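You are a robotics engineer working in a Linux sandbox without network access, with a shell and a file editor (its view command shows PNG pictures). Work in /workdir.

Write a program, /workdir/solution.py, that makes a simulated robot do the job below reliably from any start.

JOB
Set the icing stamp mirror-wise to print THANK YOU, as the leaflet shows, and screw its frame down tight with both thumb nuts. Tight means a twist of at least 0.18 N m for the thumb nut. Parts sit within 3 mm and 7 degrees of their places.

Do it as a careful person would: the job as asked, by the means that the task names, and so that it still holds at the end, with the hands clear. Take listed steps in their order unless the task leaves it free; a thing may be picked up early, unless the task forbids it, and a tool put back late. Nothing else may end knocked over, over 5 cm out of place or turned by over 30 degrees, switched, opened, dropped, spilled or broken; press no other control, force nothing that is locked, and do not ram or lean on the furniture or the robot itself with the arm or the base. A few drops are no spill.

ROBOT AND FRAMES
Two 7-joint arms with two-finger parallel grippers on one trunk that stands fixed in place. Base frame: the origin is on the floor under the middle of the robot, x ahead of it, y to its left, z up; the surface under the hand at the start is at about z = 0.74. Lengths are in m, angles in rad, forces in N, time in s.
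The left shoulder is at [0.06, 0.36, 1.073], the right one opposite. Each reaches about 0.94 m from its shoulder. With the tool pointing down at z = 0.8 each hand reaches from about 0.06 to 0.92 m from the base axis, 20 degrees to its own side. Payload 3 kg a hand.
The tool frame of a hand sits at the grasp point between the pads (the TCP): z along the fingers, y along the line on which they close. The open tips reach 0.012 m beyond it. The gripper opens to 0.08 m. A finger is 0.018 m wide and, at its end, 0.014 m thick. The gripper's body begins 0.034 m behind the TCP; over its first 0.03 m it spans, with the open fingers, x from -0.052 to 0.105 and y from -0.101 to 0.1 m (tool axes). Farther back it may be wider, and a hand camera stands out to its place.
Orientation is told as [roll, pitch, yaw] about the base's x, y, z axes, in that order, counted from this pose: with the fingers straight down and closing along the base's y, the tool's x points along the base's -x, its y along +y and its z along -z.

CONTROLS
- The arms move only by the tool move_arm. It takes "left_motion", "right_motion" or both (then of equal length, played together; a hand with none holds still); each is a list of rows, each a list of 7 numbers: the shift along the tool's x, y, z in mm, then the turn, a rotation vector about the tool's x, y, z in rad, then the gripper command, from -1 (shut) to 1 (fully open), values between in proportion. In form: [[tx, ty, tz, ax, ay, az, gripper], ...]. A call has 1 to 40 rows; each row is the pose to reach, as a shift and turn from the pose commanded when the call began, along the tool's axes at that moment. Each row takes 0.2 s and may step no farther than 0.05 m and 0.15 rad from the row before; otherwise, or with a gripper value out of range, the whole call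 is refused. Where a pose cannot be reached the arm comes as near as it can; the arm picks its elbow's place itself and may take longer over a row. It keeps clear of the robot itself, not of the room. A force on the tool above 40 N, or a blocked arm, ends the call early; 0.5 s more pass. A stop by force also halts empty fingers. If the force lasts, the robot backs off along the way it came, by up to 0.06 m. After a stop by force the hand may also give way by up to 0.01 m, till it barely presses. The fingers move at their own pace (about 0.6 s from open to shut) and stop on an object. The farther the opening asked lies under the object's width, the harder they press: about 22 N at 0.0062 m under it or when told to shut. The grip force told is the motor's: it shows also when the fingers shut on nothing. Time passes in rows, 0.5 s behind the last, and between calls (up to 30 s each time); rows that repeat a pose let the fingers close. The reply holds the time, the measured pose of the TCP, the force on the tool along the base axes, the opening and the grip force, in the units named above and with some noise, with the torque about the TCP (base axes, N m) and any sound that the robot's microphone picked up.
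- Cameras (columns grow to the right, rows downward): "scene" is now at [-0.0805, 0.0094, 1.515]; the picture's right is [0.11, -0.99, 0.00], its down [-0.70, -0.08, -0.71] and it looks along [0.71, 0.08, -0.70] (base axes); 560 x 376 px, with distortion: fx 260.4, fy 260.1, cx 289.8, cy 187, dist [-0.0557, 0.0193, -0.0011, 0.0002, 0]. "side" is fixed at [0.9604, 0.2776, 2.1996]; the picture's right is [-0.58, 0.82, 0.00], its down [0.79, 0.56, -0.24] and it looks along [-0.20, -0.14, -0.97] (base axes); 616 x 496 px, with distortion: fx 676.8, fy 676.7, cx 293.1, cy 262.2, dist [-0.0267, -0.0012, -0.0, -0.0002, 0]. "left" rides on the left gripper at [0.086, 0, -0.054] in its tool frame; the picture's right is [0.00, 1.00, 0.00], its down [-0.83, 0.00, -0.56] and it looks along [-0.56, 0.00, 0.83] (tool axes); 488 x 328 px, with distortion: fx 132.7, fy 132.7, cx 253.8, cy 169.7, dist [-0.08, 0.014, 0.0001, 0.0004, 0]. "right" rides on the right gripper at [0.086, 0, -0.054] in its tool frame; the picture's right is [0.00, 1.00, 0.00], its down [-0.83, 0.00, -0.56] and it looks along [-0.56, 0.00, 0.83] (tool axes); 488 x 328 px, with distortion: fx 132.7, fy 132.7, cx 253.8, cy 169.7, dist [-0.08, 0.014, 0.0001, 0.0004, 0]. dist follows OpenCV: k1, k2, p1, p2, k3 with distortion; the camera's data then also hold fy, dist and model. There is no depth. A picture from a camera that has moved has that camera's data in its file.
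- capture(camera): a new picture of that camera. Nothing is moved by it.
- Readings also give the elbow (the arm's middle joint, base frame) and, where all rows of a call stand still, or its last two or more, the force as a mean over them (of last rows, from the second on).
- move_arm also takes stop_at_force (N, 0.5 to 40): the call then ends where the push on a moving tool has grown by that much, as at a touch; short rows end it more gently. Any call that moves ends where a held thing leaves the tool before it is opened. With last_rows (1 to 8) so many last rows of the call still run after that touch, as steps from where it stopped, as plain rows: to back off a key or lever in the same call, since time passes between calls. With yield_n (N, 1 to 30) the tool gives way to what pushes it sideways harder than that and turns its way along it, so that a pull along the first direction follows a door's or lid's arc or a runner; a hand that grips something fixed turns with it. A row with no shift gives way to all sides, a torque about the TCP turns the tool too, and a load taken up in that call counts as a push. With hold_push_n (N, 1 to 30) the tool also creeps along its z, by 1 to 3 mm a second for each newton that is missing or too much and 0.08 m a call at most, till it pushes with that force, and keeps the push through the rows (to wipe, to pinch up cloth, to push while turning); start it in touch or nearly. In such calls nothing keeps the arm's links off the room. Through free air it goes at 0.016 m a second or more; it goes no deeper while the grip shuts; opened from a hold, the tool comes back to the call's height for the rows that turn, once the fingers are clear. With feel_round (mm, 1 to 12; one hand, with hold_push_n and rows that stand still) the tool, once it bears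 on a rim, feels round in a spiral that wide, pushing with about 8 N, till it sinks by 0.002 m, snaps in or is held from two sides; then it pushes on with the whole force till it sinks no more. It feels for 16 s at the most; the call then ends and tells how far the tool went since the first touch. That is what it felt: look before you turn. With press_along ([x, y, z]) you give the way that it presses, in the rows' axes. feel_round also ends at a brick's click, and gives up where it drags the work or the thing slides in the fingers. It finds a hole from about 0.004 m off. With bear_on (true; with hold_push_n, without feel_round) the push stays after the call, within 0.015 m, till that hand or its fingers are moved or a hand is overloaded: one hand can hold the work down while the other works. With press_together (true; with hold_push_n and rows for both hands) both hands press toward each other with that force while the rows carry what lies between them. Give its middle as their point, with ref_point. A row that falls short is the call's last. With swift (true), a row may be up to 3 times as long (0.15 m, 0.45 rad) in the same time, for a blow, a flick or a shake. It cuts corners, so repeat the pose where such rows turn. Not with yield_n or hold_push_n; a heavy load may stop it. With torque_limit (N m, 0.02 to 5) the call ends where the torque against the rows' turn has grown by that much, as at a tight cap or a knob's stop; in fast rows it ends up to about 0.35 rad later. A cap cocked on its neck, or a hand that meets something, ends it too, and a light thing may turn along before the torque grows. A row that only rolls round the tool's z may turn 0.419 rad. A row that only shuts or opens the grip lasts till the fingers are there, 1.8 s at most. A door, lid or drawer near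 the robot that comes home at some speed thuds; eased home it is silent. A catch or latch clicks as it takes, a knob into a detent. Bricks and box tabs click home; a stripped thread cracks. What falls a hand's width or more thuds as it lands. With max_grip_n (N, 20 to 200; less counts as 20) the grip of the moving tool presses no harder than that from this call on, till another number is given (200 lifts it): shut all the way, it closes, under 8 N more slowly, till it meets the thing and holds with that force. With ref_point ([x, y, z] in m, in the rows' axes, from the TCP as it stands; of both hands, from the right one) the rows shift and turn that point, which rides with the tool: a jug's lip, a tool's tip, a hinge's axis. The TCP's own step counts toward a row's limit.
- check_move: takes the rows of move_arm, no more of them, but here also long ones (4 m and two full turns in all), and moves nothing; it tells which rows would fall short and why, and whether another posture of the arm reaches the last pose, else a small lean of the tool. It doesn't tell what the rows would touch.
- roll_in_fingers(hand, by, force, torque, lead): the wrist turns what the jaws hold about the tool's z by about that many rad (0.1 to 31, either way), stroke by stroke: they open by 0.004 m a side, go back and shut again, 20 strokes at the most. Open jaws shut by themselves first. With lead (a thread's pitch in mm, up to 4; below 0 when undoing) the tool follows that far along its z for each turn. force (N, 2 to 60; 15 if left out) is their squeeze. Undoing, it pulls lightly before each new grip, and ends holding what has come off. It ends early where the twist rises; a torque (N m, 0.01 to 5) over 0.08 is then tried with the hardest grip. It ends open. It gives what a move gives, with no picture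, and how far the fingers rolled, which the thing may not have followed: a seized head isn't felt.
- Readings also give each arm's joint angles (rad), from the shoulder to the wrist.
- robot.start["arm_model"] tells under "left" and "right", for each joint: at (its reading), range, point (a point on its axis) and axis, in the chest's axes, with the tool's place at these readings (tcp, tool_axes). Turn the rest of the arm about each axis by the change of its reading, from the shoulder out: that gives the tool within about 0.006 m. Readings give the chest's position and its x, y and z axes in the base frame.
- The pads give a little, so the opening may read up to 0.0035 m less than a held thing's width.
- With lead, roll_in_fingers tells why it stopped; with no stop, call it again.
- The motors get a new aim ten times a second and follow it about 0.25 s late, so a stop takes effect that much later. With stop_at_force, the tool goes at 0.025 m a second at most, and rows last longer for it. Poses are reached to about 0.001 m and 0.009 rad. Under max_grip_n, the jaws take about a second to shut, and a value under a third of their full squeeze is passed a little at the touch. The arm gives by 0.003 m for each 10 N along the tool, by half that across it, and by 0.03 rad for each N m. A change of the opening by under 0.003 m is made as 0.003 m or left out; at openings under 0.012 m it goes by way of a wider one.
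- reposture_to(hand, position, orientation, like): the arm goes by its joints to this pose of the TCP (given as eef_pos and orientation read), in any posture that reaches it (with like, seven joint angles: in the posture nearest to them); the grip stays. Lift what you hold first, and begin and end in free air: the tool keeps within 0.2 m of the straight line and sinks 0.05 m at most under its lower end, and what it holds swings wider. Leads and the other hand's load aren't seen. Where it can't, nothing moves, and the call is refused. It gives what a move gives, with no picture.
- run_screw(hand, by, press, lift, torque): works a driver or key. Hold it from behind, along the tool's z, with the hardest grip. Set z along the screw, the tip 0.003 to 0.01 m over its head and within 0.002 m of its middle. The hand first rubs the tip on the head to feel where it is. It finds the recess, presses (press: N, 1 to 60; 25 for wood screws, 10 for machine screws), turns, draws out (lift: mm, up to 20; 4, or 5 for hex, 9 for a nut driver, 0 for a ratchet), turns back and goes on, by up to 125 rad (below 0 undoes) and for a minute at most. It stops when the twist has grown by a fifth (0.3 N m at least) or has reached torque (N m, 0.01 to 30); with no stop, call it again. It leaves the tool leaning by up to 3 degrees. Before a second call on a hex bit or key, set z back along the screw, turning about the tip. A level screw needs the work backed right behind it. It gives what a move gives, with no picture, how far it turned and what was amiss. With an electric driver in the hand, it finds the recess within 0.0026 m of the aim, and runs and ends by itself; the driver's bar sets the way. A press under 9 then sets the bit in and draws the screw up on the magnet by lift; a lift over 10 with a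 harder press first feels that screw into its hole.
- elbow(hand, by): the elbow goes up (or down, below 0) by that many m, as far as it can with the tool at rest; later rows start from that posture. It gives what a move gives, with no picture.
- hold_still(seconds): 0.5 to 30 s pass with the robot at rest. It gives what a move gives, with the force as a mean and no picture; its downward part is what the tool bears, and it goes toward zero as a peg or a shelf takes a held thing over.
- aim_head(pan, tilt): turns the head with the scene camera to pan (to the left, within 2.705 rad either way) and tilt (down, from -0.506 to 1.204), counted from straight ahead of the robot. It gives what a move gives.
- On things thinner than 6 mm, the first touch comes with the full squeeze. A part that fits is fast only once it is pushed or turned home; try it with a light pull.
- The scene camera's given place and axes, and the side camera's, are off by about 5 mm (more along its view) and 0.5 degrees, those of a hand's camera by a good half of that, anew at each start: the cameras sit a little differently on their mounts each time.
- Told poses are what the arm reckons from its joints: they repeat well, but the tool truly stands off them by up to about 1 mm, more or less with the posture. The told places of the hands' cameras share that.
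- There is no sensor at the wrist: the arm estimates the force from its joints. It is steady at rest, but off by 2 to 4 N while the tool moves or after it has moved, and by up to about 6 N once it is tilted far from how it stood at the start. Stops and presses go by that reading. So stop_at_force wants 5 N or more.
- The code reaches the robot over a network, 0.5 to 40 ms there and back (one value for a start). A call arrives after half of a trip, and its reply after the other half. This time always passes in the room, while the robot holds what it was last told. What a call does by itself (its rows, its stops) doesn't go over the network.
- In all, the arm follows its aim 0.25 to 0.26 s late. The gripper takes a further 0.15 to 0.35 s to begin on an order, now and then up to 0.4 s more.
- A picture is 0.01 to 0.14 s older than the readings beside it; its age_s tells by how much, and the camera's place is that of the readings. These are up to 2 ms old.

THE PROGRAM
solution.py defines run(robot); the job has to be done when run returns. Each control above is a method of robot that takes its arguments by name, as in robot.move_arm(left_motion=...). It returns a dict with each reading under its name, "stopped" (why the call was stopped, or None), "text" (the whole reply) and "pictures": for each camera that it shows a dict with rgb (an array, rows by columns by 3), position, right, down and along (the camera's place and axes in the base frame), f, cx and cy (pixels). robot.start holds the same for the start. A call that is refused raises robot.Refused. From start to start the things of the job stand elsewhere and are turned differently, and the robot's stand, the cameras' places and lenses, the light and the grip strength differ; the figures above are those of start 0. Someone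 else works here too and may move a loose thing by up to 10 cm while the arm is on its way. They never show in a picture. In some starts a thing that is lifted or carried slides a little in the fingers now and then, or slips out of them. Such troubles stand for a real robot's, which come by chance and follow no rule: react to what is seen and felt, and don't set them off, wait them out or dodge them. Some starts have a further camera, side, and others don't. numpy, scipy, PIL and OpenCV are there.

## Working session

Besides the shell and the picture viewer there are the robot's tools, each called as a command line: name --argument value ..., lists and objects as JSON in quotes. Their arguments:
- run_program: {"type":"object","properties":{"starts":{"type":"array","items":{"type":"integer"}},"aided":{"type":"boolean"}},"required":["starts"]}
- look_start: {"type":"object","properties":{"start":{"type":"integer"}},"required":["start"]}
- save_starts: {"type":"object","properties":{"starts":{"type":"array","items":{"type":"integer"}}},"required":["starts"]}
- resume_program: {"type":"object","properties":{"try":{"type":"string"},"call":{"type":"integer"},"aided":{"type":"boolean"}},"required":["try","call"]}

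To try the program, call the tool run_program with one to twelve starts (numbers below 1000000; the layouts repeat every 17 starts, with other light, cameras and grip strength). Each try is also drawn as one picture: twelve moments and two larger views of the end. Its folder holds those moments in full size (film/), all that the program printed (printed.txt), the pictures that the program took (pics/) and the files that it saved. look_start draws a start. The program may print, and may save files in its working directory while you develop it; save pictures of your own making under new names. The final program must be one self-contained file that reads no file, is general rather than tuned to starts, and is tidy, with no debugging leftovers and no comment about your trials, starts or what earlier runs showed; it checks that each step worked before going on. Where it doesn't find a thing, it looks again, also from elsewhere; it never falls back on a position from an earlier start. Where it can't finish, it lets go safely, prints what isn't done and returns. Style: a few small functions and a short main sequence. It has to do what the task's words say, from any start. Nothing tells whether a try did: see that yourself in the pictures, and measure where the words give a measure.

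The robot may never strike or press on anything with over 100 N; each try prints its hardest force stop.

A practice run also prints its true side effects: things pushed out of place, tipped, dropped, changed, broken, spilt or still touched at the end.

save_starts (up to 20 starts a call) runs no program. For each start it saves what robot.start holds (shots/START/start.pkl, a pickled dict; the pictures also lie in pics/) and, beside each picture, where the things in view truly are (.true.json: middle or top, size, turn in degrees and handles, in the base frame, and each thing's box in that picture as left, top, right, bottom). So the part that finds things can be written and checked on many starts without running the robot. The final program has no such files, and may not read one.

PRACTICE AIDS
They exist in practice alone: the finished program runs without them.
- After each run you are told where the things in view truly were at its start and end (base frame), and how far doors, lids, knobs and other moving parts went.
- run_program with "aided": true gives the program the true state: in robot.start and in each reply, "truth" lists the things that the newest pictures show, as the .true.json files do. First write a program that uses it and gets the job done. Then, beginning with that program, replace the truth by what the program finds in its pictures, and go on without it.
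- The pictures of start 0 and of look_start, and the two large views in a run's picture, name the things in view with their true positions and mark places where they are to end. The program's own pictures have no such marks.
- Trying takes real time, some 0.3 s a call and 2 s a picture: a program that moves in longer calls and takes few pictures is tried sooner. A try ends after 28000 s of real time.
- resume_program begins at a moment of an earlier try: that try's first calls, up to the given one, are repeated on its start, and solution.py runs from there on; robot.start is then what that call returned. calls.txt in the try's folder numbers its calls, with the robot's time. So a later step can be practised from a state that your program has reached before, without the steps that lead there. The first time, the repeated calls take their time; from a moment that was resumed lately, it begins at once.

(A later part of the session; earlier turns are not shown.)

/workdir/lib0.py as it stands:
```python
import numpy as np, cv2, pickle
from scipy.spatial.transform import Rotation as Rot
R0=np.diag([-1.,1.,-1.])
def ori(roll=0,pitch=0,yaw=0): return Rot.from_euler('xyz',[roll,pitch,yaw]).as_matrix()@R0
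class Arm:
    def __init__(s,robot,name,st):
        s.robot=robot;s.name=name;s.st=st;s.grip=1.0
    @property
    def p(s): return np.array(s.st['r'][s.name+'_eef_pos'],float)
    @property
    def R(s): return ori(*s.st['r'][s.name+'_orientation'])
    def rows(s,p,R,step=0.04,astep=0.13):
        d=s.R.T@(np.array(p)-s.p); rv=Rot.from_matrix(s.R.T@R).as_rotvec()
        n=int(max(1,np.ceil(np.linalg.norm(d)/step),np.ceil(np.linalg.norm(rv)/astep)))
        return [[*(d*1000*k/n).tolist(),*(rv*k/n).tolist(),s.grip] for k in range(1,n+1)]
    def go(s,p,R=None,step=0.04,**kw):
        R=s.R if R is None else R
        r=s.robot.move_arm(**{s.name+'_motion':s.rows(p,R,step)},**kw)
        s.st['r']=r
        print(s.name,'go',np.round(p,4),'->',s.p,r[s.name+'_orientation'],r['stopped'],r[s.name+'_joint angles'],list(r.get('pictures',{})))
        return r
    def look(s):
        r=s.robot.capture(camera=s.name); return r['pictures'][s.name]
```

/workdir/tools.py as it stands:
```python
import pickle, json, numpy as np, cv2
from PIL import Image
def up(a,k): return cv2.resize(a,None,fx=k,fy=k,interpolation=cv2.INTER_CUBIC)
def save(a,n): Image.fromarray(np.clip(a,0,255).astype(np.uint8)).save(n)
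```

run_program --starts '[0]' --aided true

```text
start 0: the program ran to its end; ended at 33 s after 47 calls; force stops 0; side effects: none; picture: runs/002_start0/film.png
truly, at the start (base frame, m): stamp block middle [0.751, 0.077, 0.771], turned 90.0 degrees; letter t tile middle [0.625, 0.406, 0.764], turned 47.0 degrees; letter h tile middle [0.524, 0.017, 0.75], turned 38.0 degrees; letter a tile middle [0.852, -0.027, 0.764], turned 162.0 degrees; letter n tile middle [0.852, 0.404, 0.764], turned -169.0 degrees; letter k tile middle [0.69, 0.387, 0.764], turned 93.0 degrees; heart tile middle [0.63, -0.111, 0.764], turned 24.0 degrees; letter y tile middle [0.856, -0.093, 0.764], turned -84.0 degrees; letter o tile middle [0.731, 0.274, 0.764], turned 31.0 degrees; letter u tile middle [0.751, -0.197, 0.758], turned -32.0 degrees; heart tile middle [0.784, 0.4, 0.764], turned -60.0 degrees; stamp frame middle [0.614, 0.107, 0.771], turned -87.0 degrees; thumb nut middle [0.579, 0.34, 0.757], turned 149.0 degrees; thumb nut middle [0.577, -0.07, 0.757], turned -97.0 degrees; frame rest middle [0.614, 0.107, 0.758], turned -87.0 degrees; blue prep board middle [0.709, 0.113, 0.746], turned -87.0 degrees
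truly, at the end (base frame, m): stamp block middle [0.751, 0.077, 0.771], turned 90.0 degrees; letter t tile middle [0.625, 0.406, 0.764], turned 47.0 degrees; letter h tile middle [0.524, 0.017, 0.75], turned 38.0 degrees; letter a tile middle [0.852, -0.027, 0.764], turned 162.0 degrees; letter n tile middle [0.852, 0.404, 0.764], turned -169.0 degrees; letter k tile middle [0.69, 0.387, 0.764], turned 93.0 degrees; heart tile middle [0.63, -0.111, 0.764], turned 24.0 degrees; letter y tile middle [0.856, -0.093, 0.764], turned -84.0 degrees; letter o tile middle [0.731, 0.274, 0.764], turned 31.0 degrees; letter u tile middle [0.751, -0.197, 0.758], turned -32.0 degrees; heart tile middle [0.784, 0.4, 0.764], turned -60.0 degrees; stamp frame middle [0.614, 0.107, 0.771], turned -87.0 degrees; thumb nut middle [0.579, 0.34, 0.757], turned 149.0 degrees; thumb nut middle [0.577, -0.07, 0.757], turned -97.0 degrees; frame rest middle [0.614, 0.107, 0.758], turned -87.0 degrees; blue prep board middle [0.709, 0.113, 0.746], turned -87.0 degrees
] -> [0.8495 0.1998 0.9498] [0.007, -0.356, 0.005] None [0.262, 0.78, -0.068, 1.33, -0.058, 0.689, 0.265] []
left go [0.91 0.32 0.85] -> [0.9105 0.3181 0.8491] [-0.009, -0.344, -0.002] None [0.058, 1.154, -0.012, 0.916, 0.003, 0.73, 0.049] []
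left go [0.91 0.24 0.85] -> [0.9098 0.2409 0.8494] [0.009, -0.347, -0.005] None [0.171, 1.203, -0.047, 0.826, -0.028, 0.771, 0.175] []
left go [0.91 0.16 0.85] -> [0.9091 0.1753 0.85  ] [-0.004, -0.356, 0.007] None [0.246, 1.346, -0.058, 0.562, -0.035, 0.888, 0.267] []
left go [0.91 0.08 0.85] -> [0.9076 0.1646 0.8509] [-0.003, -0.354, 0.004] None [0.26, 1.377, -0.066, 0.503, -0.026, 0.92, 0.274] []
left go [0.85 0.2  0.85] -> [0.8497 0.2006 0.8509] [0.002, -0.354, -0.007] None [0.258, 0.935, -0.072, 1.323, -0.04, 0.539, 0.251] []
left go [0.75 0.1  0.9 ] -> [0.751  0.1002 0.8996] [-0.004, 0.002, 0.005] None [0.363, 0.778, -0.007, 1.351, 0.01, 1.012, 0.36] []
left go [0.78  0.077 0.83 ] -> [0.7799 0.0774 0.8301] [0.002, 0.002, 0.003] None [0.377, 1.035, -0.005, 1.073, 0.003, 1.035, 0.377] []
left go [0.78 0.15 0.82] -> [0.7789 0.1497 0.82  ] [0.0, 0.004, -0.007] None [0.29, 0.946, -0.009, 1.267, 0.01, 0.932, 0.272] []
left go [0.66  0.107 0.83 ] -> [0.6609 0.1073 0.8295] [0.0, -0.002, 0.004] None [0.398, 0.635, 0.0, 1.81, -0.002, 0.693, 0.403] []
left go [0.66 0.19 0.81] -> [0.6596 0.1897 0.8099] [-0.002, -0.002, 0.002] None [0.286, 0.607, -0.01, 1.927, 0.014, 0.606, 0.271] []
left go [0.79  0.274 0.8  ] -> [0.7902 0.2741 0.8004] [-0.002, 0.004, 0.002] None [0.133, 0.932, -0.021, 1.347, 0.024, 0.866, 0.106] []
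left go [0.73  0.274 0.8  ] -> [0.7311 0.2731 0.8   ] [0.009, -0.002, -0.005] None [0.154, 0.757, -0.026, 1.681, 0.016, 0.703, 0.119] []
left go [0.7  0.39 0.8 ] -> [0.6995 0.3906 0.7994] [-0.002, -0.005, 0.002] None [0.009, 0.668, -0.058, 1.85, 0.065, 0.62, -0.087] []
left go [0.64 0.34 0.8 ] -> [0.6396 0.3395 0.8001] [-0.002, 0.002, 0.004] None [0.091, 0.538, -0.052, 2.094, 0.058, 0.513, -0.002] []
left go [0.58 0.34 0.79] -> [0.5803 0.3398 0.7905] [-0.004, 0.002, -0.005] None [0.091, 0.449, -0.045, 2.306, 0.061, 0.389, -0.012] []
left go [0.58 0.1  0.82] -> [0.5801 0.1018 0.8188] [0.0, 0.003, 0.0] None [0.464, 0.497, -0.003, 2.098, 0.007, 0.548, 0.456] []
left go [0.58 0.02 0.8 ] -> [0.5797 0.0194 0.8   ] [0.002, -0.004, 0.0] None [0.576, 0.625, 0.005, 1.93, -0.012, 0.585, 0.59] []
left go [0.52 0.02 0.8 ] -> [0.5199 0.021  0.8001] [0.0, -0.004, 0.001] None [0.623, 0.52, 0.012, 2.128, -0.016, 0.49, 0.649] []
```

```bash
cd /workdir; ls runs/002_start0 runs/002_start0/pics; head -70 runs/002_start0/printed.txt | cut -c1-220; head -20 runs/002_start0/calls.txt | cut -c1-200
```

```text
runs/002_start0:
calls.txt
film
film.png
pics
printed.txt
solution.py

runs/002_start0/pics:
000_left.json
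000_left.png
000_right.json
000_right.png
000_scene.json
000_scene.png
000_side.json
000_side.png
003_left.json
003_left.png
006_left.json
006_left.png
008_left.json
008_left.png
010_left.json
010_left.png
012_left.json
012_left.png
016_left.json
016_left.png
018_left.json
018_left.png
020_left.json
020_left.png
022_left.json
022_left.png
026_left.json
026_left.png
028_left.json
028_left.png
030_left.json
030_left.png
032_left.json
032_left.png
035_left.json
035_left.png
037_left.json
037_left.png
039_left.json
039_left.png
041_left.json
041_left.png
044_left.json
044_left.png
046_left.json
046_left.png
048_left.json
048_left.png
050_left.json
050_left.png
053_left.json
053_left.png
right go [ 0.5  -0.4   1.05] -> [ 0.4996 -0.4003  1.0499] [0.001, -0.002, 0.002] None [0.009, -0.295, -0.098, 2.449, -0.031, 0.988, -0.07] []
t: 1.4
left_eef_pos: [0.5302, 0.2139, 1.1025]
left_orientation: [0.0, -0.002, 0.0]
left_contact_force: [2.7, 0.8, -0.9]
left_moment: [-0.1, 0.24, 0.03]
left_width: 0.0799
left_gripper_force: 0.0
left_joint angles: [0.194, -0.19, 0.101, 2.201, 0.021, 1.129, 0.284]
left_elbow: [0.0791, 0.3482, 1.3989]
right_eef_pos: [0.4996, -0.4003, 1.0499]
right_orientation: [0.001, -0.002, 0.002]
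right_contact_force: [0.2, 1.0, -0.7]
right_moment: [-0.04, -0.1, -0.08]
right_width: 0.0799
right_gripper_force: 0.0
right_joint angles: [0.009, -0.295, -0.098, 2.449, -0.031, 0.988, -0.07]
right_elbow: [0.0471, -0.3679, 1.3989]
right joints allow a turn about the tool's z of: [2.269, -4.363]
chest position: [0.0001, 0.0002, 1.0731]
chest axes: [[1.0, 0.0, 0.0], [0.0, 1.0, -0.0002], [0.0, 0.0002, 1.0]]
head pan, tilt: [0.112, 0.78]
left go [0.8 0.2 1. ] -> [0.7995 0.2006 1.0002] [-0.002, -0.396, 0.002] None [0.185, 0.536, 0.04, 1.621, -0.182, 0.604, 0.349] []
taken dict_keys(['stopped', 'text', 'taken', 'truth', 'pictures'])
left go [0.95 0.32 0.95] -> [0.9312 0.3043 0.9568] [-0.002, -0.36, 0.006] None [0.051, 1.26, 0.066, 0.45, -0.094, 1.073, 0.094] []
left go [0.95 0.24 0.95] -> [0.9309 0.3002 0.9557] [-0.002, -0.358, -0.004] None [0.059, 1.241, 0.049, 0.487, -0.075, 1.058, 0.087] []
left go [0.95 0.16 0.95] -> [0.9302 0.2897 0.9545] [-0.002, -0.361, -0.003] None [0.087, 1.23, -0.009, 0.508, -0.021, 1.042, 0.089] []
left go [0.95 0.08 0.95] -> [0.9293 0.2781 0.9551] [-0.002, -0.361, -0.003] None [0.103, 1.276, -0.014, 0.424, -0.023, 1.08, 0.105] []
left go [0.85 0.2  0.95] -> [0.8495 0.1998 0.9498] [0.007, -0.356, 0.005] None [0.262, 0.78, -0.068, 1.33, -0.058, 0.689, 0.265] []
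left go [0.91 0.32 0.85] -> [0.9105 0.3181 0.8491] [-0.009, -0.344, -0.002] None [0.058, 1.154, -0.012, 0.916, 0.003, 0.73, 0.049] []
left go [0.91 0.24 0.85] -> [0.9098 0.2409 0.8494] [0.009, -0.347, -0.005] None [0.171, 1.203, -0.047, 0.826, -0.028, 0.771, 0.175] []
left go [0.91 0.16 0.85] -> [0.9091 0.1753 0.85  ] [-0.004, -0.356, 0.007] None [0.246, 1.346, -0.058, 0.562, -0.035, 0.888, 0.267] []
left go [0.91 0.08 0.85] -> [0.9076 0.1646 0.8509] [-0.003, -0.354, 0.004] None [0.26, 1.377, -0.066, 0.503, -0.026, 0.92, 0.274] []
left go [0.85 0.2  0.85] -> [0.8497 0.2006 0.8509] [0.002, -0.354, -0.007] None [0.258, 0.935, -0.072, 1.323, -0.04, 0.539, 0.251] []
left go [0.75 0.1  0.9 ] -> [0.751  0.1002 0.8996] [-0.004, 0.002, 0.005] None [0.363, 0.778, -0.007, 1.351, 0.01, 1.012, 0.36] []
left go [0.78  0.077 0.83 ] -> [0.7799 0.0774 0.8301] [0.002, 0.002, 0.003] None [0.377, 1.035, -0.005, 1.073, 0.003, 1.035, 0.377] []
left go [0.78 0.15 0.82] -> [0.7789 0.1497 0.82  ] [0.0, 0.004, -0.007] None [0.29, 0.946, -0.009, 1.267, 0.01, 0.932, 0.272] []
left go [0.66  0.107 0.83 ] -> [0.6609 0.1073 0.8295] [0.0, -0.002, 0.004] None [0.398, 0.635, 0.0, 1.81, -0.002, 0.693, 0.403] []
left go [0.66 0.19 0.81] -> [0.6596 0.1897 0.8099] [-0.002, -0.002, 0.002] None [0.286, 0.607, -0.01, 1.927, 0.014, 0.606, 0.271] []
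left go [0.79  0.274 0.8  ] -> [0.7902 0.2741 0.8004] [-0.002, 0.004, 0.002] None [0.133, 0.932, -0.021, 1.347, 0.024, 0.866, 0.106] []
left go [0.73  0.274 0.8  ] -> [0.7311 0.2731 0.8   ] [0.009, -0.002, -0.005] None [0.154, 0.757, -0.026, 1.681, 0.016, 0.703, 0.119] []
left go [0.7  0.39 0.8 ] -> [0.6995 0.3906 0.7994] [-0.002, -0.005, 0.002] None [0.009, 0.668, -0.058, 1.85, 0.065, 0.62, -0.087] []
left go [0.64 0.34 0.8 ] -> [0.6396 0.3395 0.8001] [-0.002, 0.002, 0.004] None [0.091, 0.538, -0.052, 2.094, 0.058, 0.513, -0.002] []
left go [0.58 0.34 0.79] -> [0.5803 0.3398 0.7905] [-0.004, 0.002, -0.005] None [0.091, 0.449, -0.045, 2.306, 0.061, 0.389, -0.012] []
left go [0.58 0.1  0.82] -> [0.5801 0.1018 0.8188] [0.0, 0.003, 0.0] None [0.464, 0.497, -0.003, 2.098, 0.007, 0.548, 0.456] []
left go [0.58 0.02 0.8 ] -> [0.5797 0.0194 0.8   ] [0.002, -0.004, 0.0] None [0.576, 0.625, 0.005, 1.93, -0.012, 0.585, 0.59] []
left go [0.52 0.02 0.8 ] -> [0.5199 0.021  0.8001] [0.0, -0.004, 0.001] None [0.623, 0.52, 0.012, 2.128, -0.016, 0.49, 0.649] []
1 1.4 s move_arm
2 3.5 s move_arm
3 3.5 s capture
4 5.4 s move_arm
5 5.4 s capture
6 6.1 s move_arm
7 6.2 s capture
8 6.9 s move_arm
9 6.9 s capture
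10 7.6 s move_arm
11 7.6 s capture
12 9.1 s move_arm
13 11.4 s move_arm
14 11.4 s capture
15 12.3 s move_arm
16 12.3 s capture
17 13.7 s move_arm
18 13.7 s capture
19 14.5 s move_arm
20 14.5 s capture
```

```bash
cd /workdir; cat >> tools.py <<'E'
def load(f):
    f=f.replace('.png','')
    d=json.load(open(f+'.json'))
    for k in ('position','right','down','along','dist'): d[k]=np.array(d[k],float)
    d['rgb']=np.array(Image.open(f+'.png').convert('RGB')); return d
def proj(c,P):
    q=(np.asarray(P,float)-c['position'])@np.array([c['right'],c['down'],c['along']]).T
    z=np.maximum(q[...,2],1e-6); x=q[...,0]/z;y=q[...,1]/z
    k1,k2,p1,p2,k3=c['dist']; r2=x*x+y*y; g=1+k1*r2+k2*r2*r2+k3*r2**3
    return np.stack([c['f']*(x*g+2*p1*x*y+p2*(r2+2*x*x))+c['cx'], c['fy']*(y*g+p1*(r2+2*y*y)+2*p2*x*y)+c['cy']],-1)
def ortho(c,o,u,v,w,h,res):
    a=(np.arange(int(w/res))+.5)*res-w/2; b=(np.arange(int(h/res))+.5)*res-h/2
    P=np.array(o)+a[None,:,None]*np.array(u)+b[:,None,None]*np.array(v)
    m=proj(c,P).astype(np.float32)
    return cv2.remap(c['rgb'],m[...,0],m[...,1],cv2.INTER_CUBIC)
def top(c,o,w,h,res): return ortho(c,o,[0,-1,0],[-1,0,0],w,h,res)
E
python3 -c "
from tools import *
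ims=[load(f'runs/002_start0/pics/{n:03d}_left')['rgb'] for n in (3,12,16,20)]
save(up(np.vstack([np.hstack(ims[:2]),np.hstack(ims[2:])]),2),'v/a.png')
"
```

```text
(no output)
```

View /workdir/v/a.png

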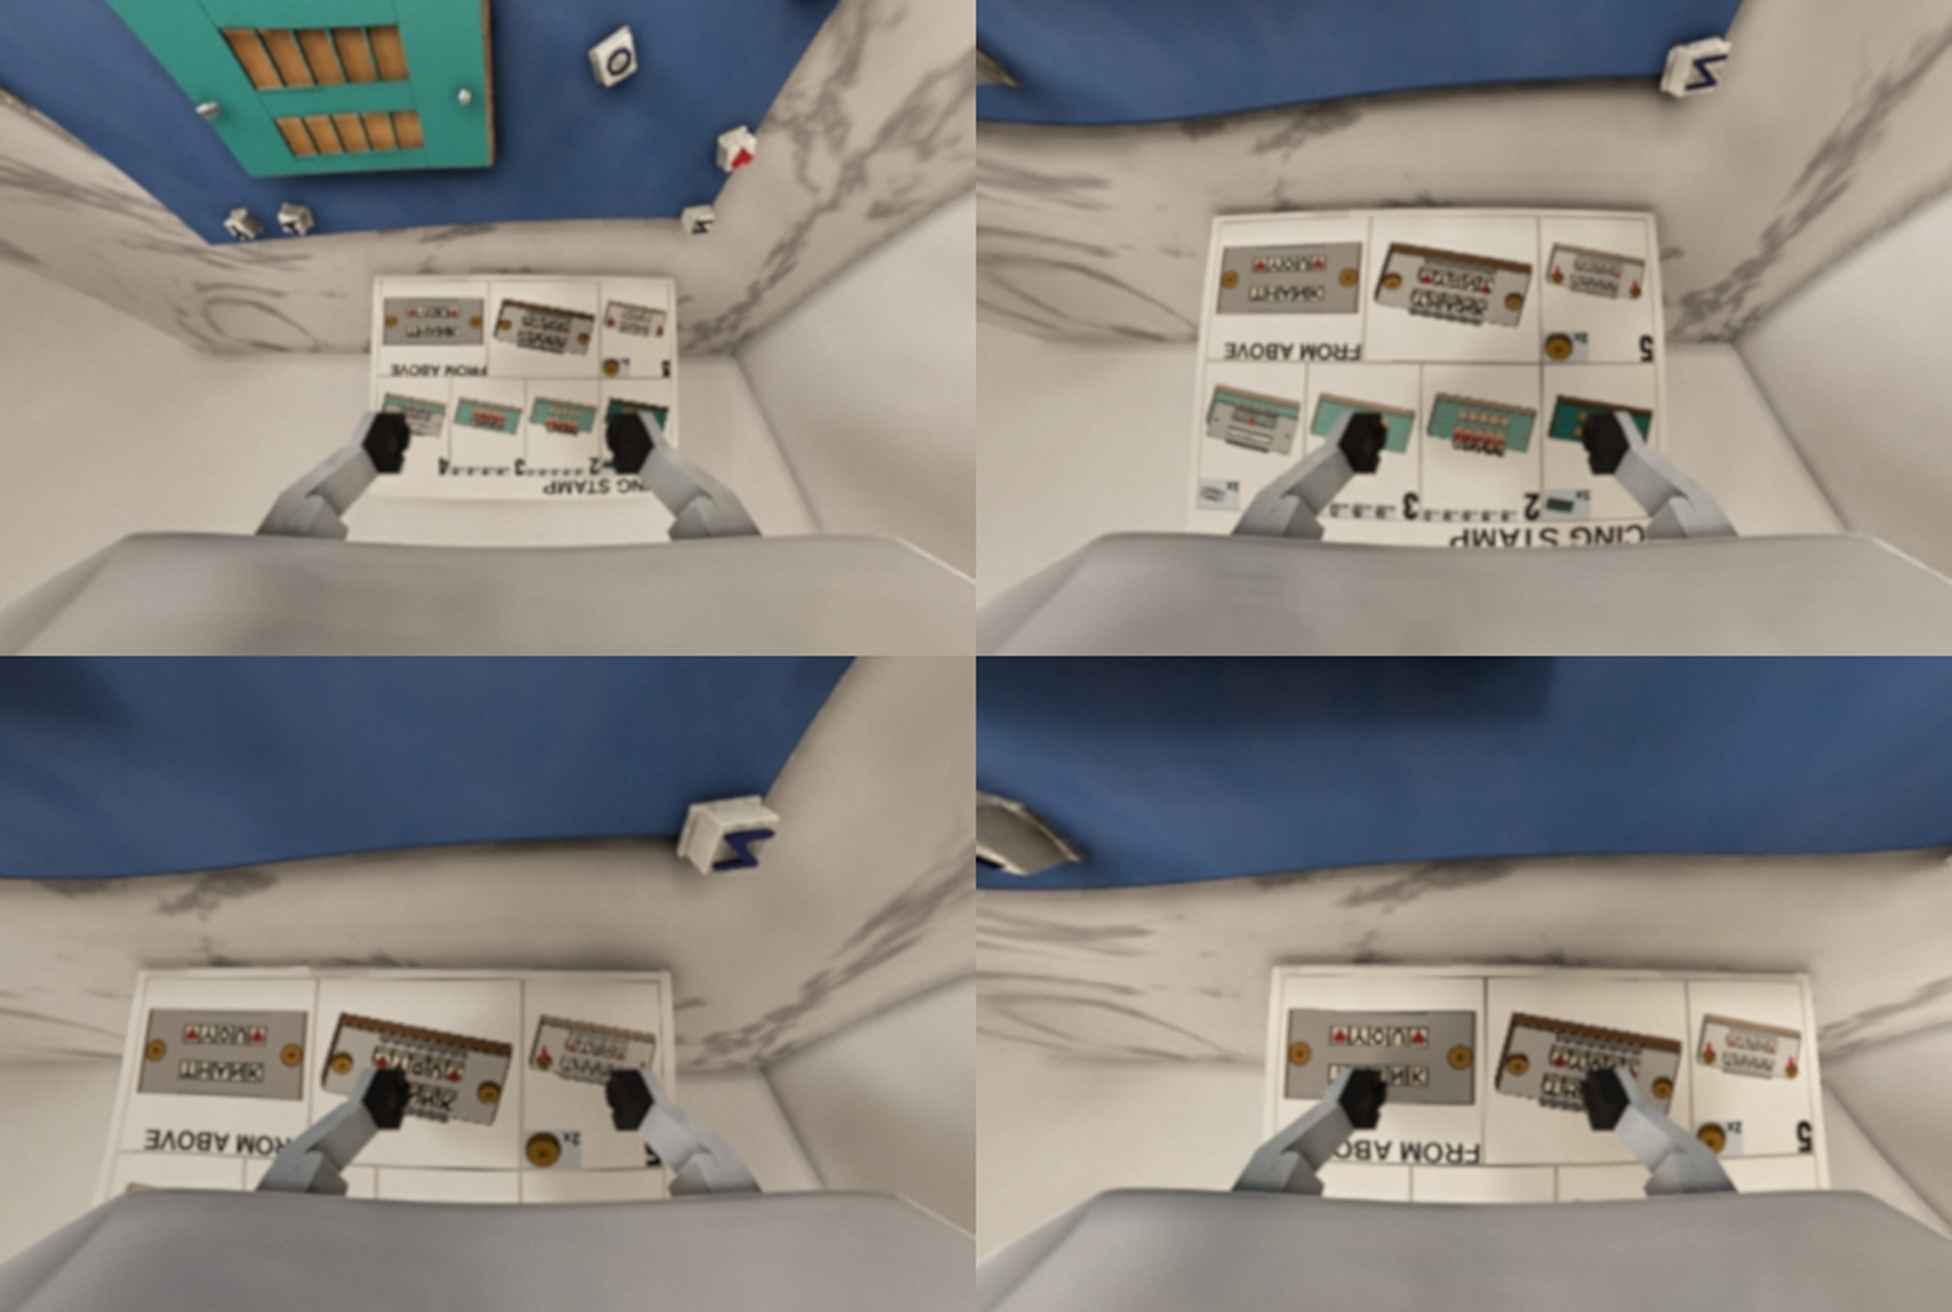

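```bash
cd /workdir; python3 -c "
from tools import *
ims=[load(f'runs/002_start0/pics/{n:03d}_left')['rgb'] for n in (28,32,37,39)]
save(up(np.vstack([np.hstack(ims[:2]),np.hstack(ims[2:])]),2),'v/a.png')
ims=[load(f'runs/002_start0/pics/{n:03d}_left')['rgb'] for n in (41,44,50,53)]
save(up(np.vstack([np.hstack(ims[:2]),np.hstack(ims[2:])]),2),'v/b.png')
"
```

```text
(no output)
```

View /workdir/v/a.png

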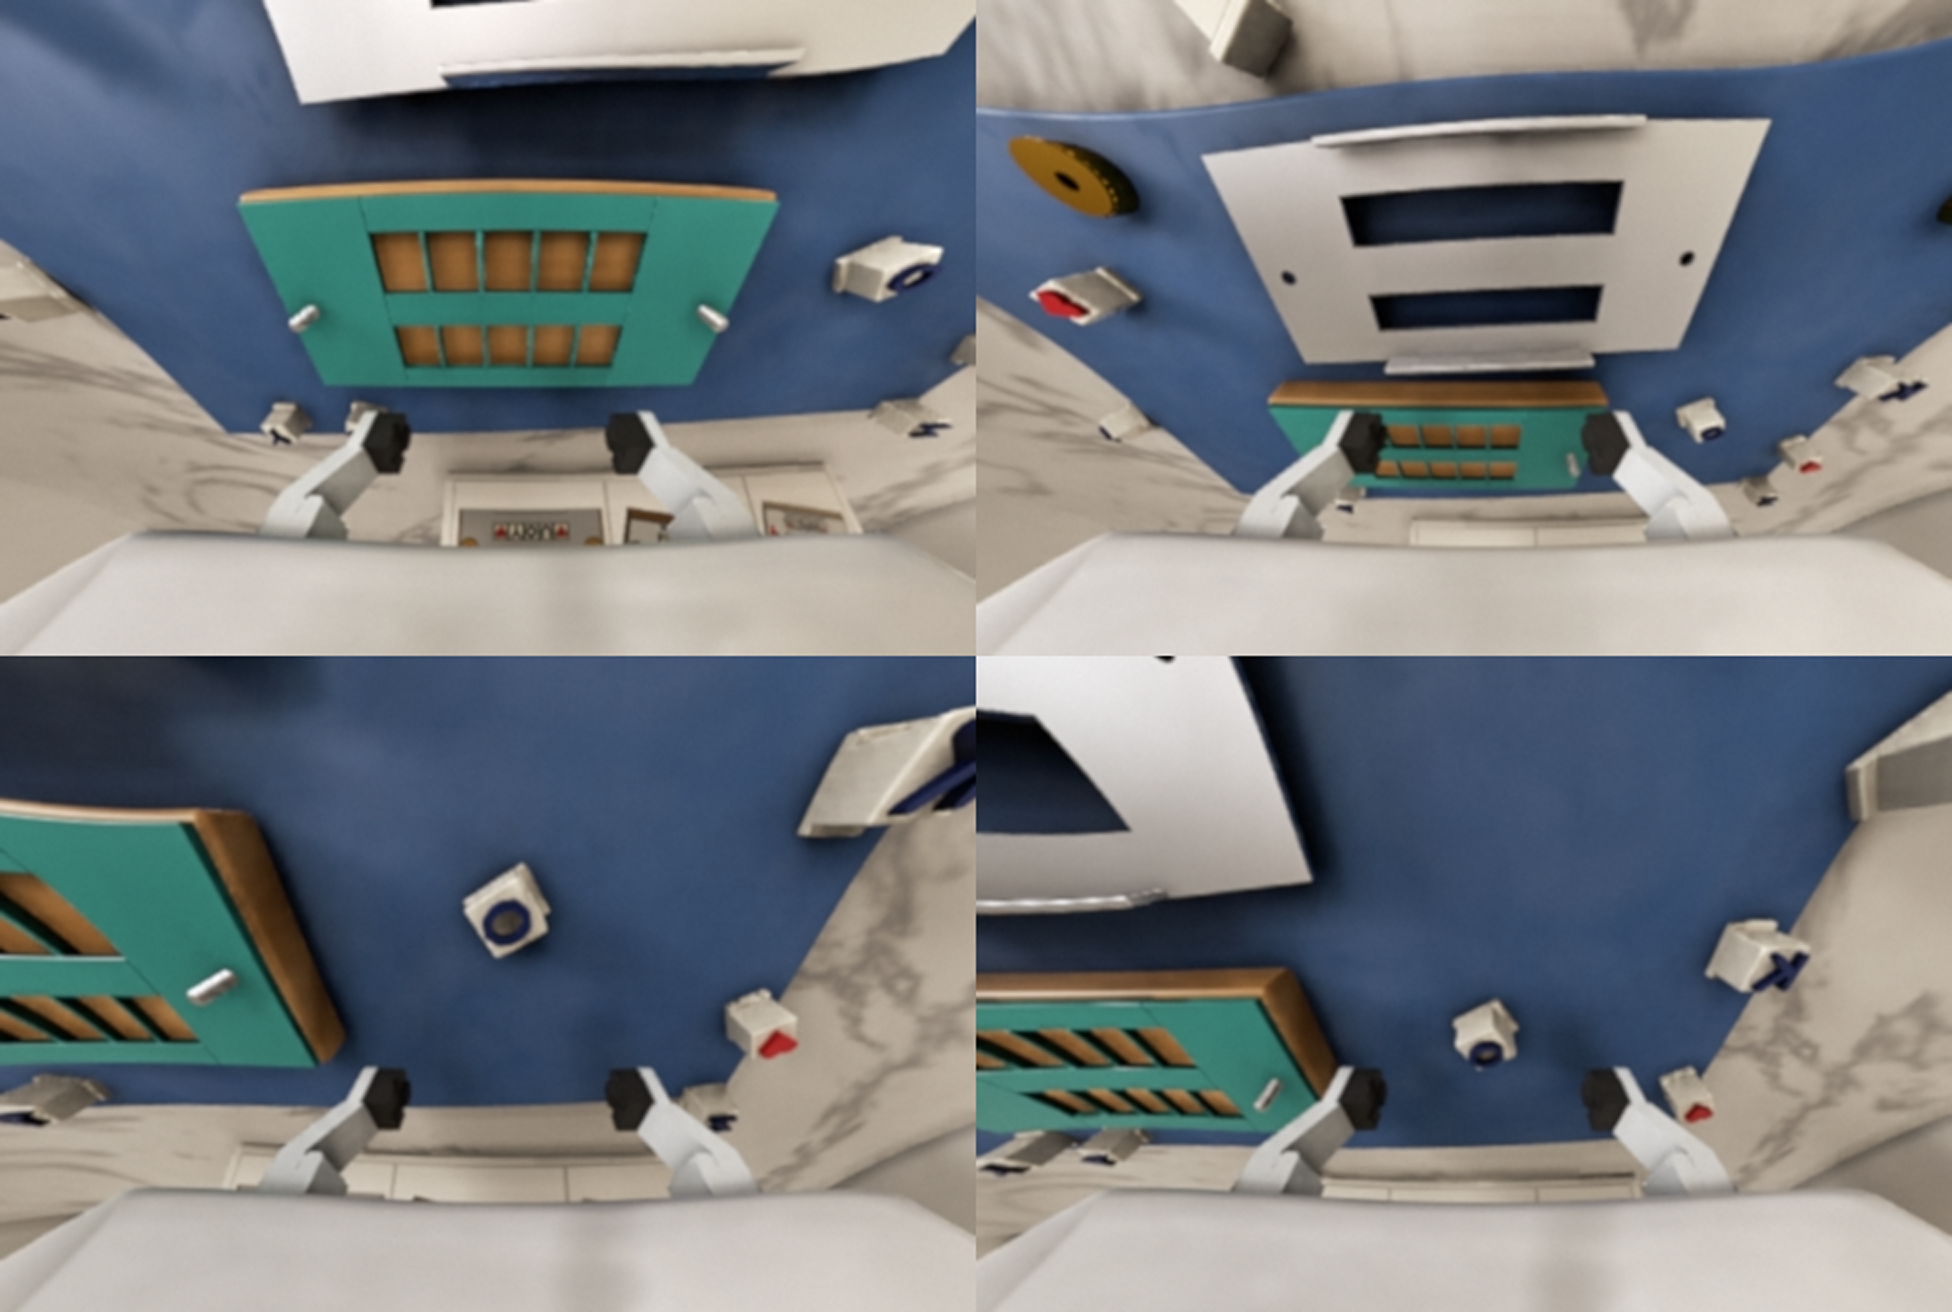

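View /workdir/v/b.png

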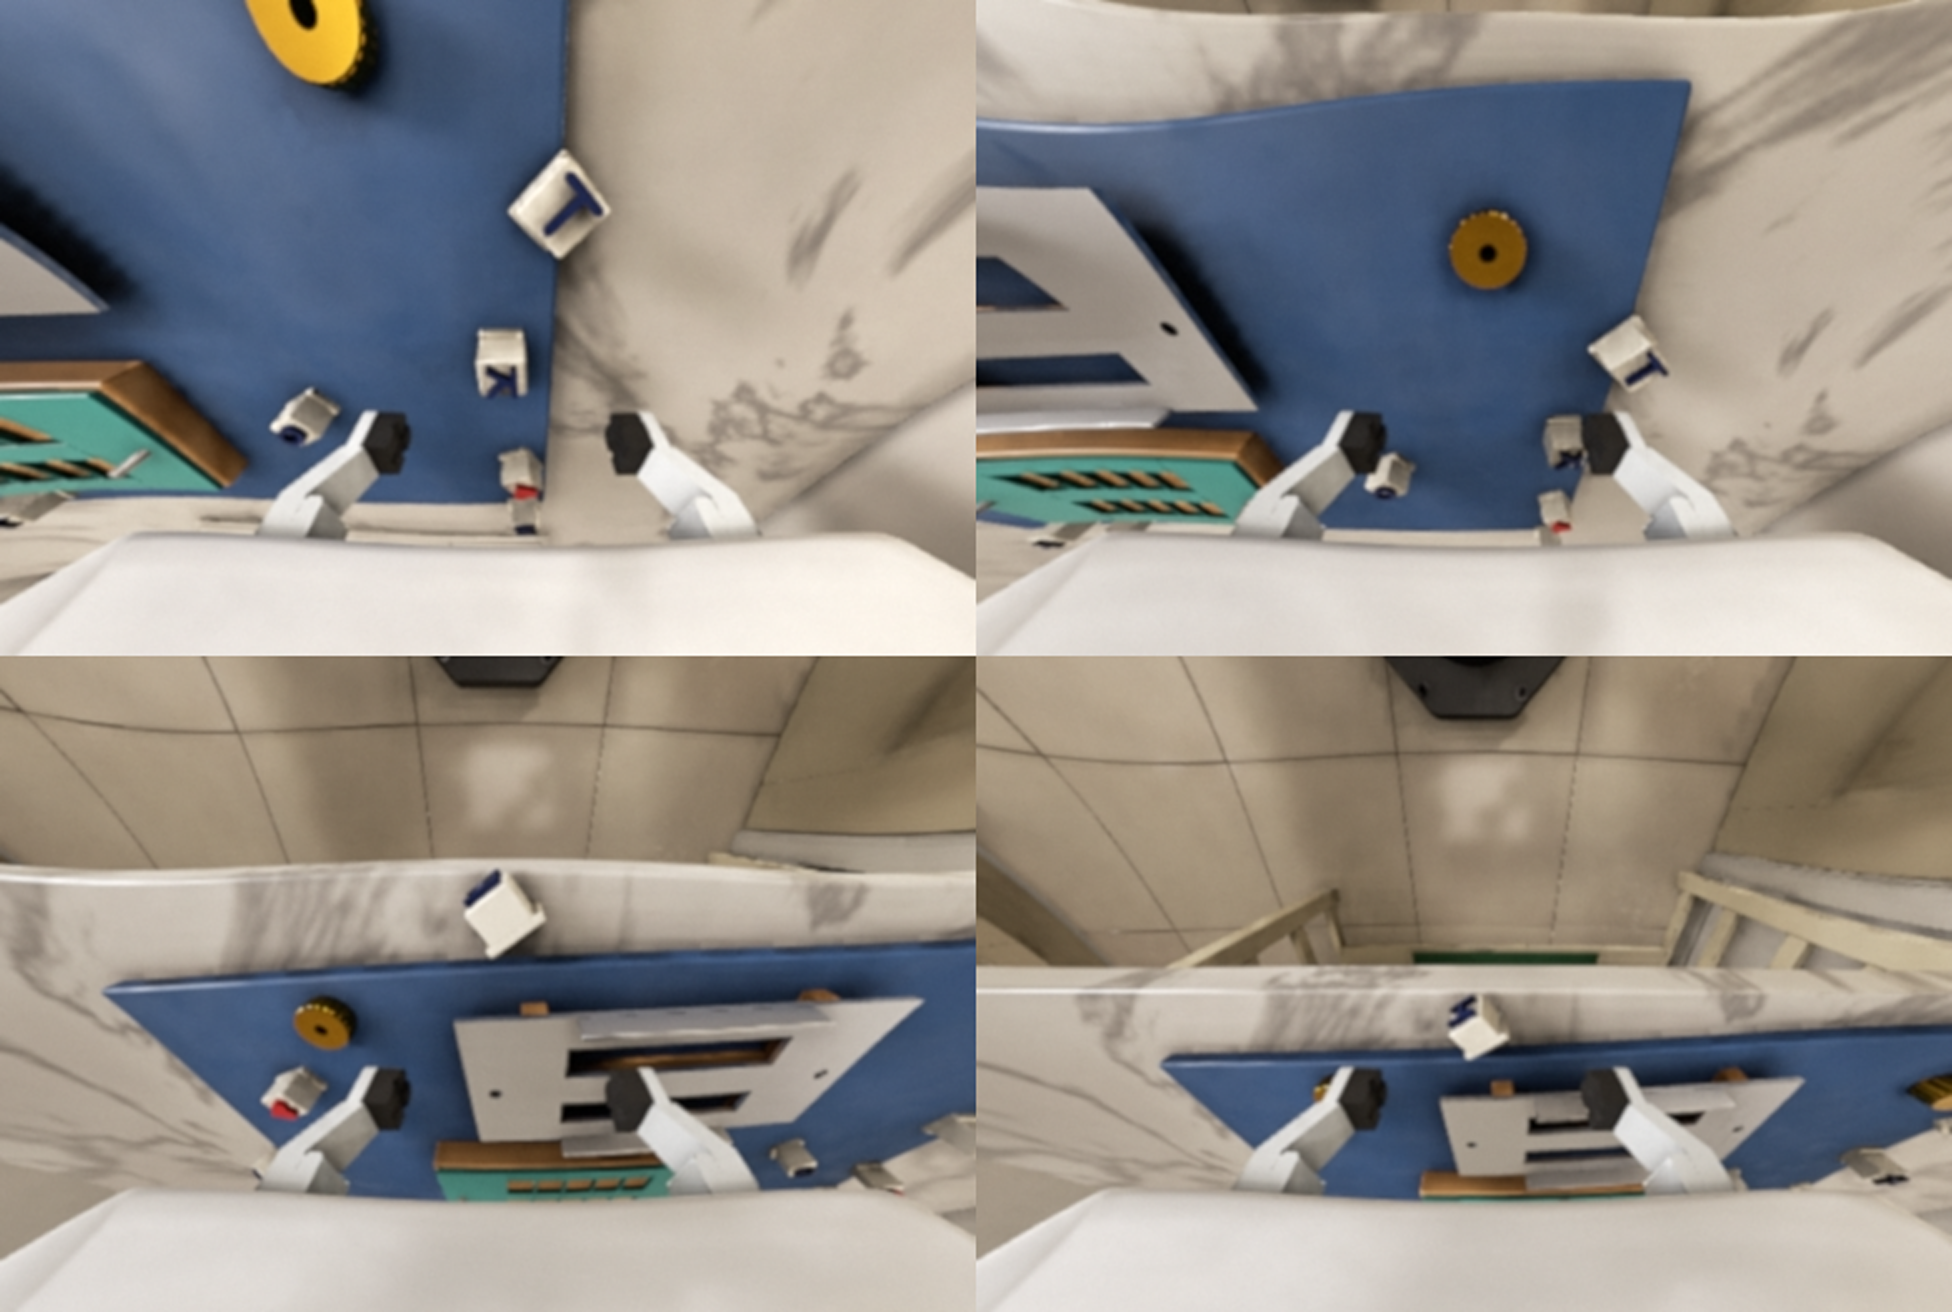

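```bash
cd /workdir; python3 -c "
from PIL import Image; import glob
for f in sorted(glob.glob('runs/002_start0/film/*'))+['runs/002_start0/film.png']: print(f, Image.open(f).size)"
```

```text
runs/002_start0/film/00_0s.png (640, 400)
runs/002_start0/film/01_5s.png (640, 400)
runs/002_start0/film/02_5s.png (640, 400)
runs/002_start0/film/03_11s.png (640, 400)
runs/002_start0/film/04_17s.png (640, 400)
runs/002_start0/film/05_17s.png (640, 400)
runs/002_start0/film/06_22s.png (640, 400)
runs/002_start0/film/07_22s.png (640, 400)
runs/002_start0/film/08_28s.png (640, 400)
runs/002_start0/film/09_33s.png (640, 400)
runs/002_start0/film/10_33s.png (640, 400)
runs/002_start0/film/11_33s.png (640, 400)
runs/002_start0/film.png (1280, 1000)
```

View /workdir/runs/002_start0/film.png

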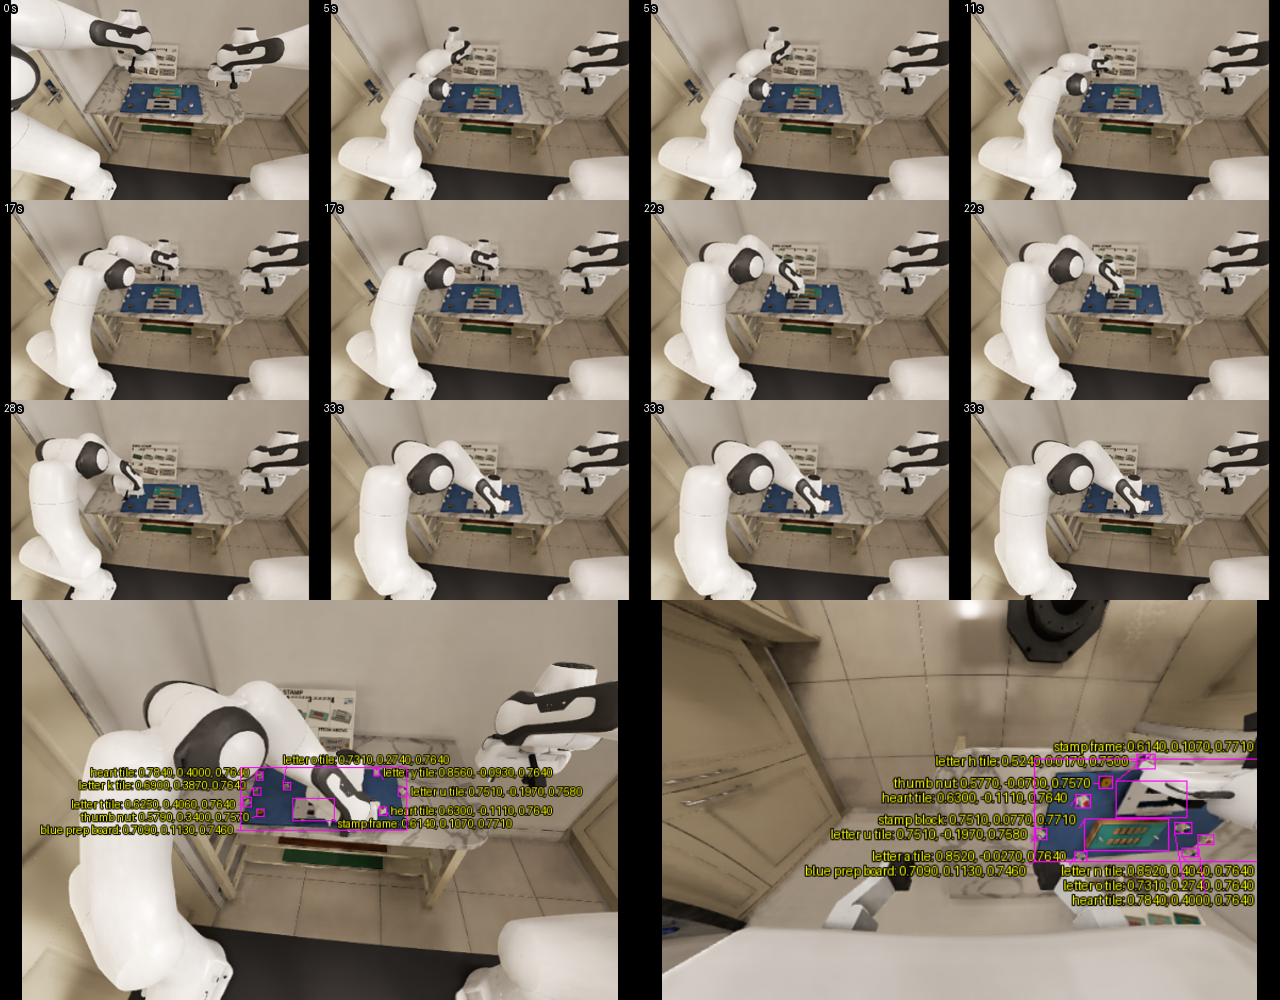

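```bash
cd /workdir; cat > ex1.py <<'E'
def run(robot):
    st={'r':robot.start}
    L=Arm(robot,'left',st);Rr=Arm(robot,'right',st)
    r=Rr.go([0.5,-0.4,1.05])
    L.go([0.8,0.25,1.0],ori(0,-0.9,0))
    for z,x,p in ((1.0,0.985,-1.0),(0.92,0.975,-0.9),(0.84,0.965,-0.8)):
        for y in (0.34,0.26,0.18):
            L.go([x-(0.36-y)**2*0.6,y,z],ori(0,p,0))
            L.look()
        L.go([0.85,0.25,z],ori(0,p,0))
    L.go([0.8,0.2,0.85],ori(0,-0.8,-0.4));L.go([0.945,0.09,0.83],ori(0,-0.8,-0.4));L.look()
    L.go([0.75,0.27,0.9],ori())
    # K tile, side views
    for yaw in (0.05,0.05-np.pi/4,0.05-np.pi/2):
        for off,pit,z in ((0.086,0,0.795),(0.04,0,0.795)):
            R=ori(0,pit,yaw)
            L.go(np.array([0.69,0.387,z])+off*np.array([np.cos(yaw),np.sin(yaw),0]),R);L.look()
    L.go([0.731,0.274,0.82],ori(0,0,np.radians(31)))
    L.go([0.731,0.274,0.772],ori(0,0,np.radians(31)));L.look()
    L.grip=-1
    r=L.go(L.p);print(r['text']);L.look()
    r=L.go([0.731,0.274,0.82]);print(r['text']);L.look()
    L.go([0.731,0.274,0.772]);L.grip=1;L.go(L.p);L.go([0.731,0.274,0.82])
    L.go([0.731,0.274,0.82],ori(0,0,np.radians(31-90)))
    L.go([0.731,0.274,0.772]);L.look()
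    L.grip=-1
    r=L.go(L.p);print(r['text']);L.look()
    r=L.go([0.731,0.274,0.82]);print(r['text']);L.look()
    L.go([0.68,0.15,0.9],ori(0,-0.0,-np.pi/2))
    L.go([0.68,0.15,0.9],ori(0,0.0,-np.pi/2))
    Rr.go([0.68,-0.15,0.95],ori(0,0,np.pi/2))
    Rr.go([0.68,-0.04,0.88],ori(0,0,np.pi/2));Rr.look()
E
cat lib0.py ex1.py > solution.py
```

```text
(no output)
```

run_program --starts '[0]' --aided true

```text
start 0: the program ran to its end; ended at 61 s after 61 calls; force stops 0; side effects: tile o is still touched; picture: runs/003_start0/film.png
truly, at the start (base frame, m): stamp block middle [0.751, 0.077, 0.771], turned 90.0 degrees; letter t tile middle [0.625, 0.406, 0.764], turned 47.0 degrees; letter h tile middle [0.524, 0.017, 0.75], turned 38.0 degrees; letter a tile middle [0.852, -0.027, 0.764], turned 162.0 degrees; letter n tile middle [0.852, 0.404, 0.764], turned -169.0 degrees; letter k tile middle [0.69, 0.387, 0.764], turned 93.0 degrees; heart tile middle [0.63, -0.111, 0.764], turned 24.0 degrees; letter y tile middle [0.856, -0.093, 0.764], turned -84.0 degrees; letter o tile middle [0.731, 0.274, 0.764], turned 31.0 degrees; letter u tile middle [0.751, -0.197, 0.758], turned -32.0 degrees; heart tile middle [0.784, 0.4, 0.764], turned -60.0 degrees; stamp frame middle [0.614, 0.107, 0.771], turned -87.0 degrees; thumb nut middle [0.579, 0.34, 0.757], turned 149.0 degrees; thumb nut middle [0.577, -0.07, 0.757], turned -97.0 degrees; frame rest middle [0.614, 0.107, 0.758], turned -87.0 degrees; blue prep board middle [0.709, 0.113, 0.746], turned -87.0 degrees
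truly, at the end (base frame, m): stamp block middle [0.751, 0.077, 0.771], turned 90.0 degrees; letter t tile middle [0.625, 0.406, 0.764], turned 47.0 degrees; letter h tile middle [0.524, 0.017, 0.75], turned 38.0 degrees; letter a tile middle [0.852, -0.027, 0.764], turned 162.0 degrees; letter n tile middle [0.852, 0.404, 0.764], turned -169.0 degrees; letter k tile middle [0.69, 0.387, 0.764], turned 93.0 degrees; heart tile middle [0.63, -0.111, 0.764], turned 24.0 degrees; letter y tile middle [0.856, -0.093, 0.764], turned -84.0 degrees; letter o tile middle [0.68, 0.149, 0.892], turned 0.0 degrees; letter u tile middle [0.751, -0.197, 0.758], turned -32.0 degrees; heart tile middle [0.784, 0.4, 0.764], turned -60.0 degrees; stamp frame middle [0.614, 0.107, 0.771], turned -87.0 degrees; thumb nut middle [0.579, 0.34, 0.757], turned 149.0 degrees; thumb nut middle [0.577, -0.07, 0.757], turned -97.0 degrees; blue prep board middle [0.709, 0.113, 0.746], turned -87.0 degrees; frame rest middle [0.614, 0.107, 0.758], turned -87.0 degrees
.7303 0.274  0.7728] -> [0.7306 0.274  0.7722] [0.004, 0.004, -1.027] None [-0.328, 0.913, 0.524, 1.632, -0.614, 0.766, -0.545] []
t: 53.1
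left_eef_pos: [0.7306, 0.274, 0.7722]
left_orientation: [0.004, 0.004, -1.027]
left_contact_force: [0.2, 0.2, 0.2]
left_mean force: [0.09, 0.15, 0.28]
left_moment: [-0.13, -0.06, 0.03]
left_width: 0.0194
left_gripper_force: 22.3
left_joint angles: [-0.328, 0.913, 0.524, 1.632, -0.614, 0.766, -0.545]
left_elbow: [0.3511, 0.416, 1.21]
right_eef_pos: [0.5, -0.4001, 1.0497]
right_orientation: [0.0, 0.0, 0.0]
right_contact_force: [0.9, 0.4, -0.7]
right_mean force: [0.84, 0.53, -0.69]
right_moment: [0.02, -0.08, -0.06]
right_width: 0.0799
right_gripper_force: 0.0
right_joint angles: [0.009, -0.295, -0.094, 2.447, -0.033, 0.988, -0.065]
right_elbow: [0.0471, -0.3679, 1.3991]
left joints allow a turn about the tool's z of: [3.316, -3.491]
chest position: [0.0001, -0.0, 1.0731]
chest axes: [[1.0, 0.0, 0.0], [0.0, 1.0, 0.0], [0.0, 0.0, 1.0]]
head pan, tilt: [0.112, 0.78]
left go [0.731 0.274 0.82 ] -> [0.7312 0.2742 0.8211] [0.004, 0.004, -1.025] None [-0.377, 0.831, 0.588, 1.66, -0.593, 0.836, -0.555] []
t: 54.1
left_eef_pos: [0.7312, 0.2742, 0.8211]
left_orientation: [0.004, 0.004, -1.025]
left_contact_force: [1.0, 2.8, -0.6]
left_moment: [-0.31, 0.2, 0.0]
left_width: 0.0194
left_gripper_force: 21.8
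left_joint angles: [-0.377, 0.831, 0.588, 1.66, -0.593, 0.836, -0.555]
left_elbow: [0.337, 0.421, 1.235]
right_eef_pos: [0.4999, -0.4, 1.0498]
right_orientation: [0.0, 0.0, 0.0]
right_contact_force: [-0.7, -0.7, -1.4]
right_moment: [0.19, -0.16, 0.0]
right_width: 0.0799
right_gripper_force: 0.1
right_joint angles: [0.009, -0.295, -0.094, 2.447, -0.033, 0.988, -0.065]
right_elbow: [0.0471, -0.3679, 1.3991]
left joints allow a turn about the tool's z of: [3.316, -3.491]
chest position: [0.0, -0.0, 1.0731]
chest axes: [[1.0, 0.0, 0.0001], [0.0, 1.0, 0.0], [-0.0001, 0.0, 1.0]]
head pan, tilt: [0.112, 0.78]
left go [0.68 0.15 0.9 ] -> [0.6797 0.1502 0.8992] [0.002, 0.002, -1.571] None [-0.347, 0.688, 0.777, 1.77, -0.59, 0.932, -0.89] []
left go [0.68 0.15 0.9 ] -> [0.6804 0.1494 0.9003] [0.0, 0.0, -1.569] None [-0.347, 0.688, 0.778, 1.766, -0.588, 0.935, -0.89] []
right go [ 0.68 -0.15  0.95] -> [ 0.6804 -0.15    0.9501] [-0.002, 0.0, 1.574] None [0.215, 0.449, 0.126, 1.773, -0.07, 0.925, -1.204] []
right go [ 0.68 -0.04  0.88] -> [ 0.6799 -0.0398  0.8799] [0.002, 0.002, 1.569] None [0.356, 0.681, 0.145, 1.587, -0.119, 0.887, -1.025] []
```

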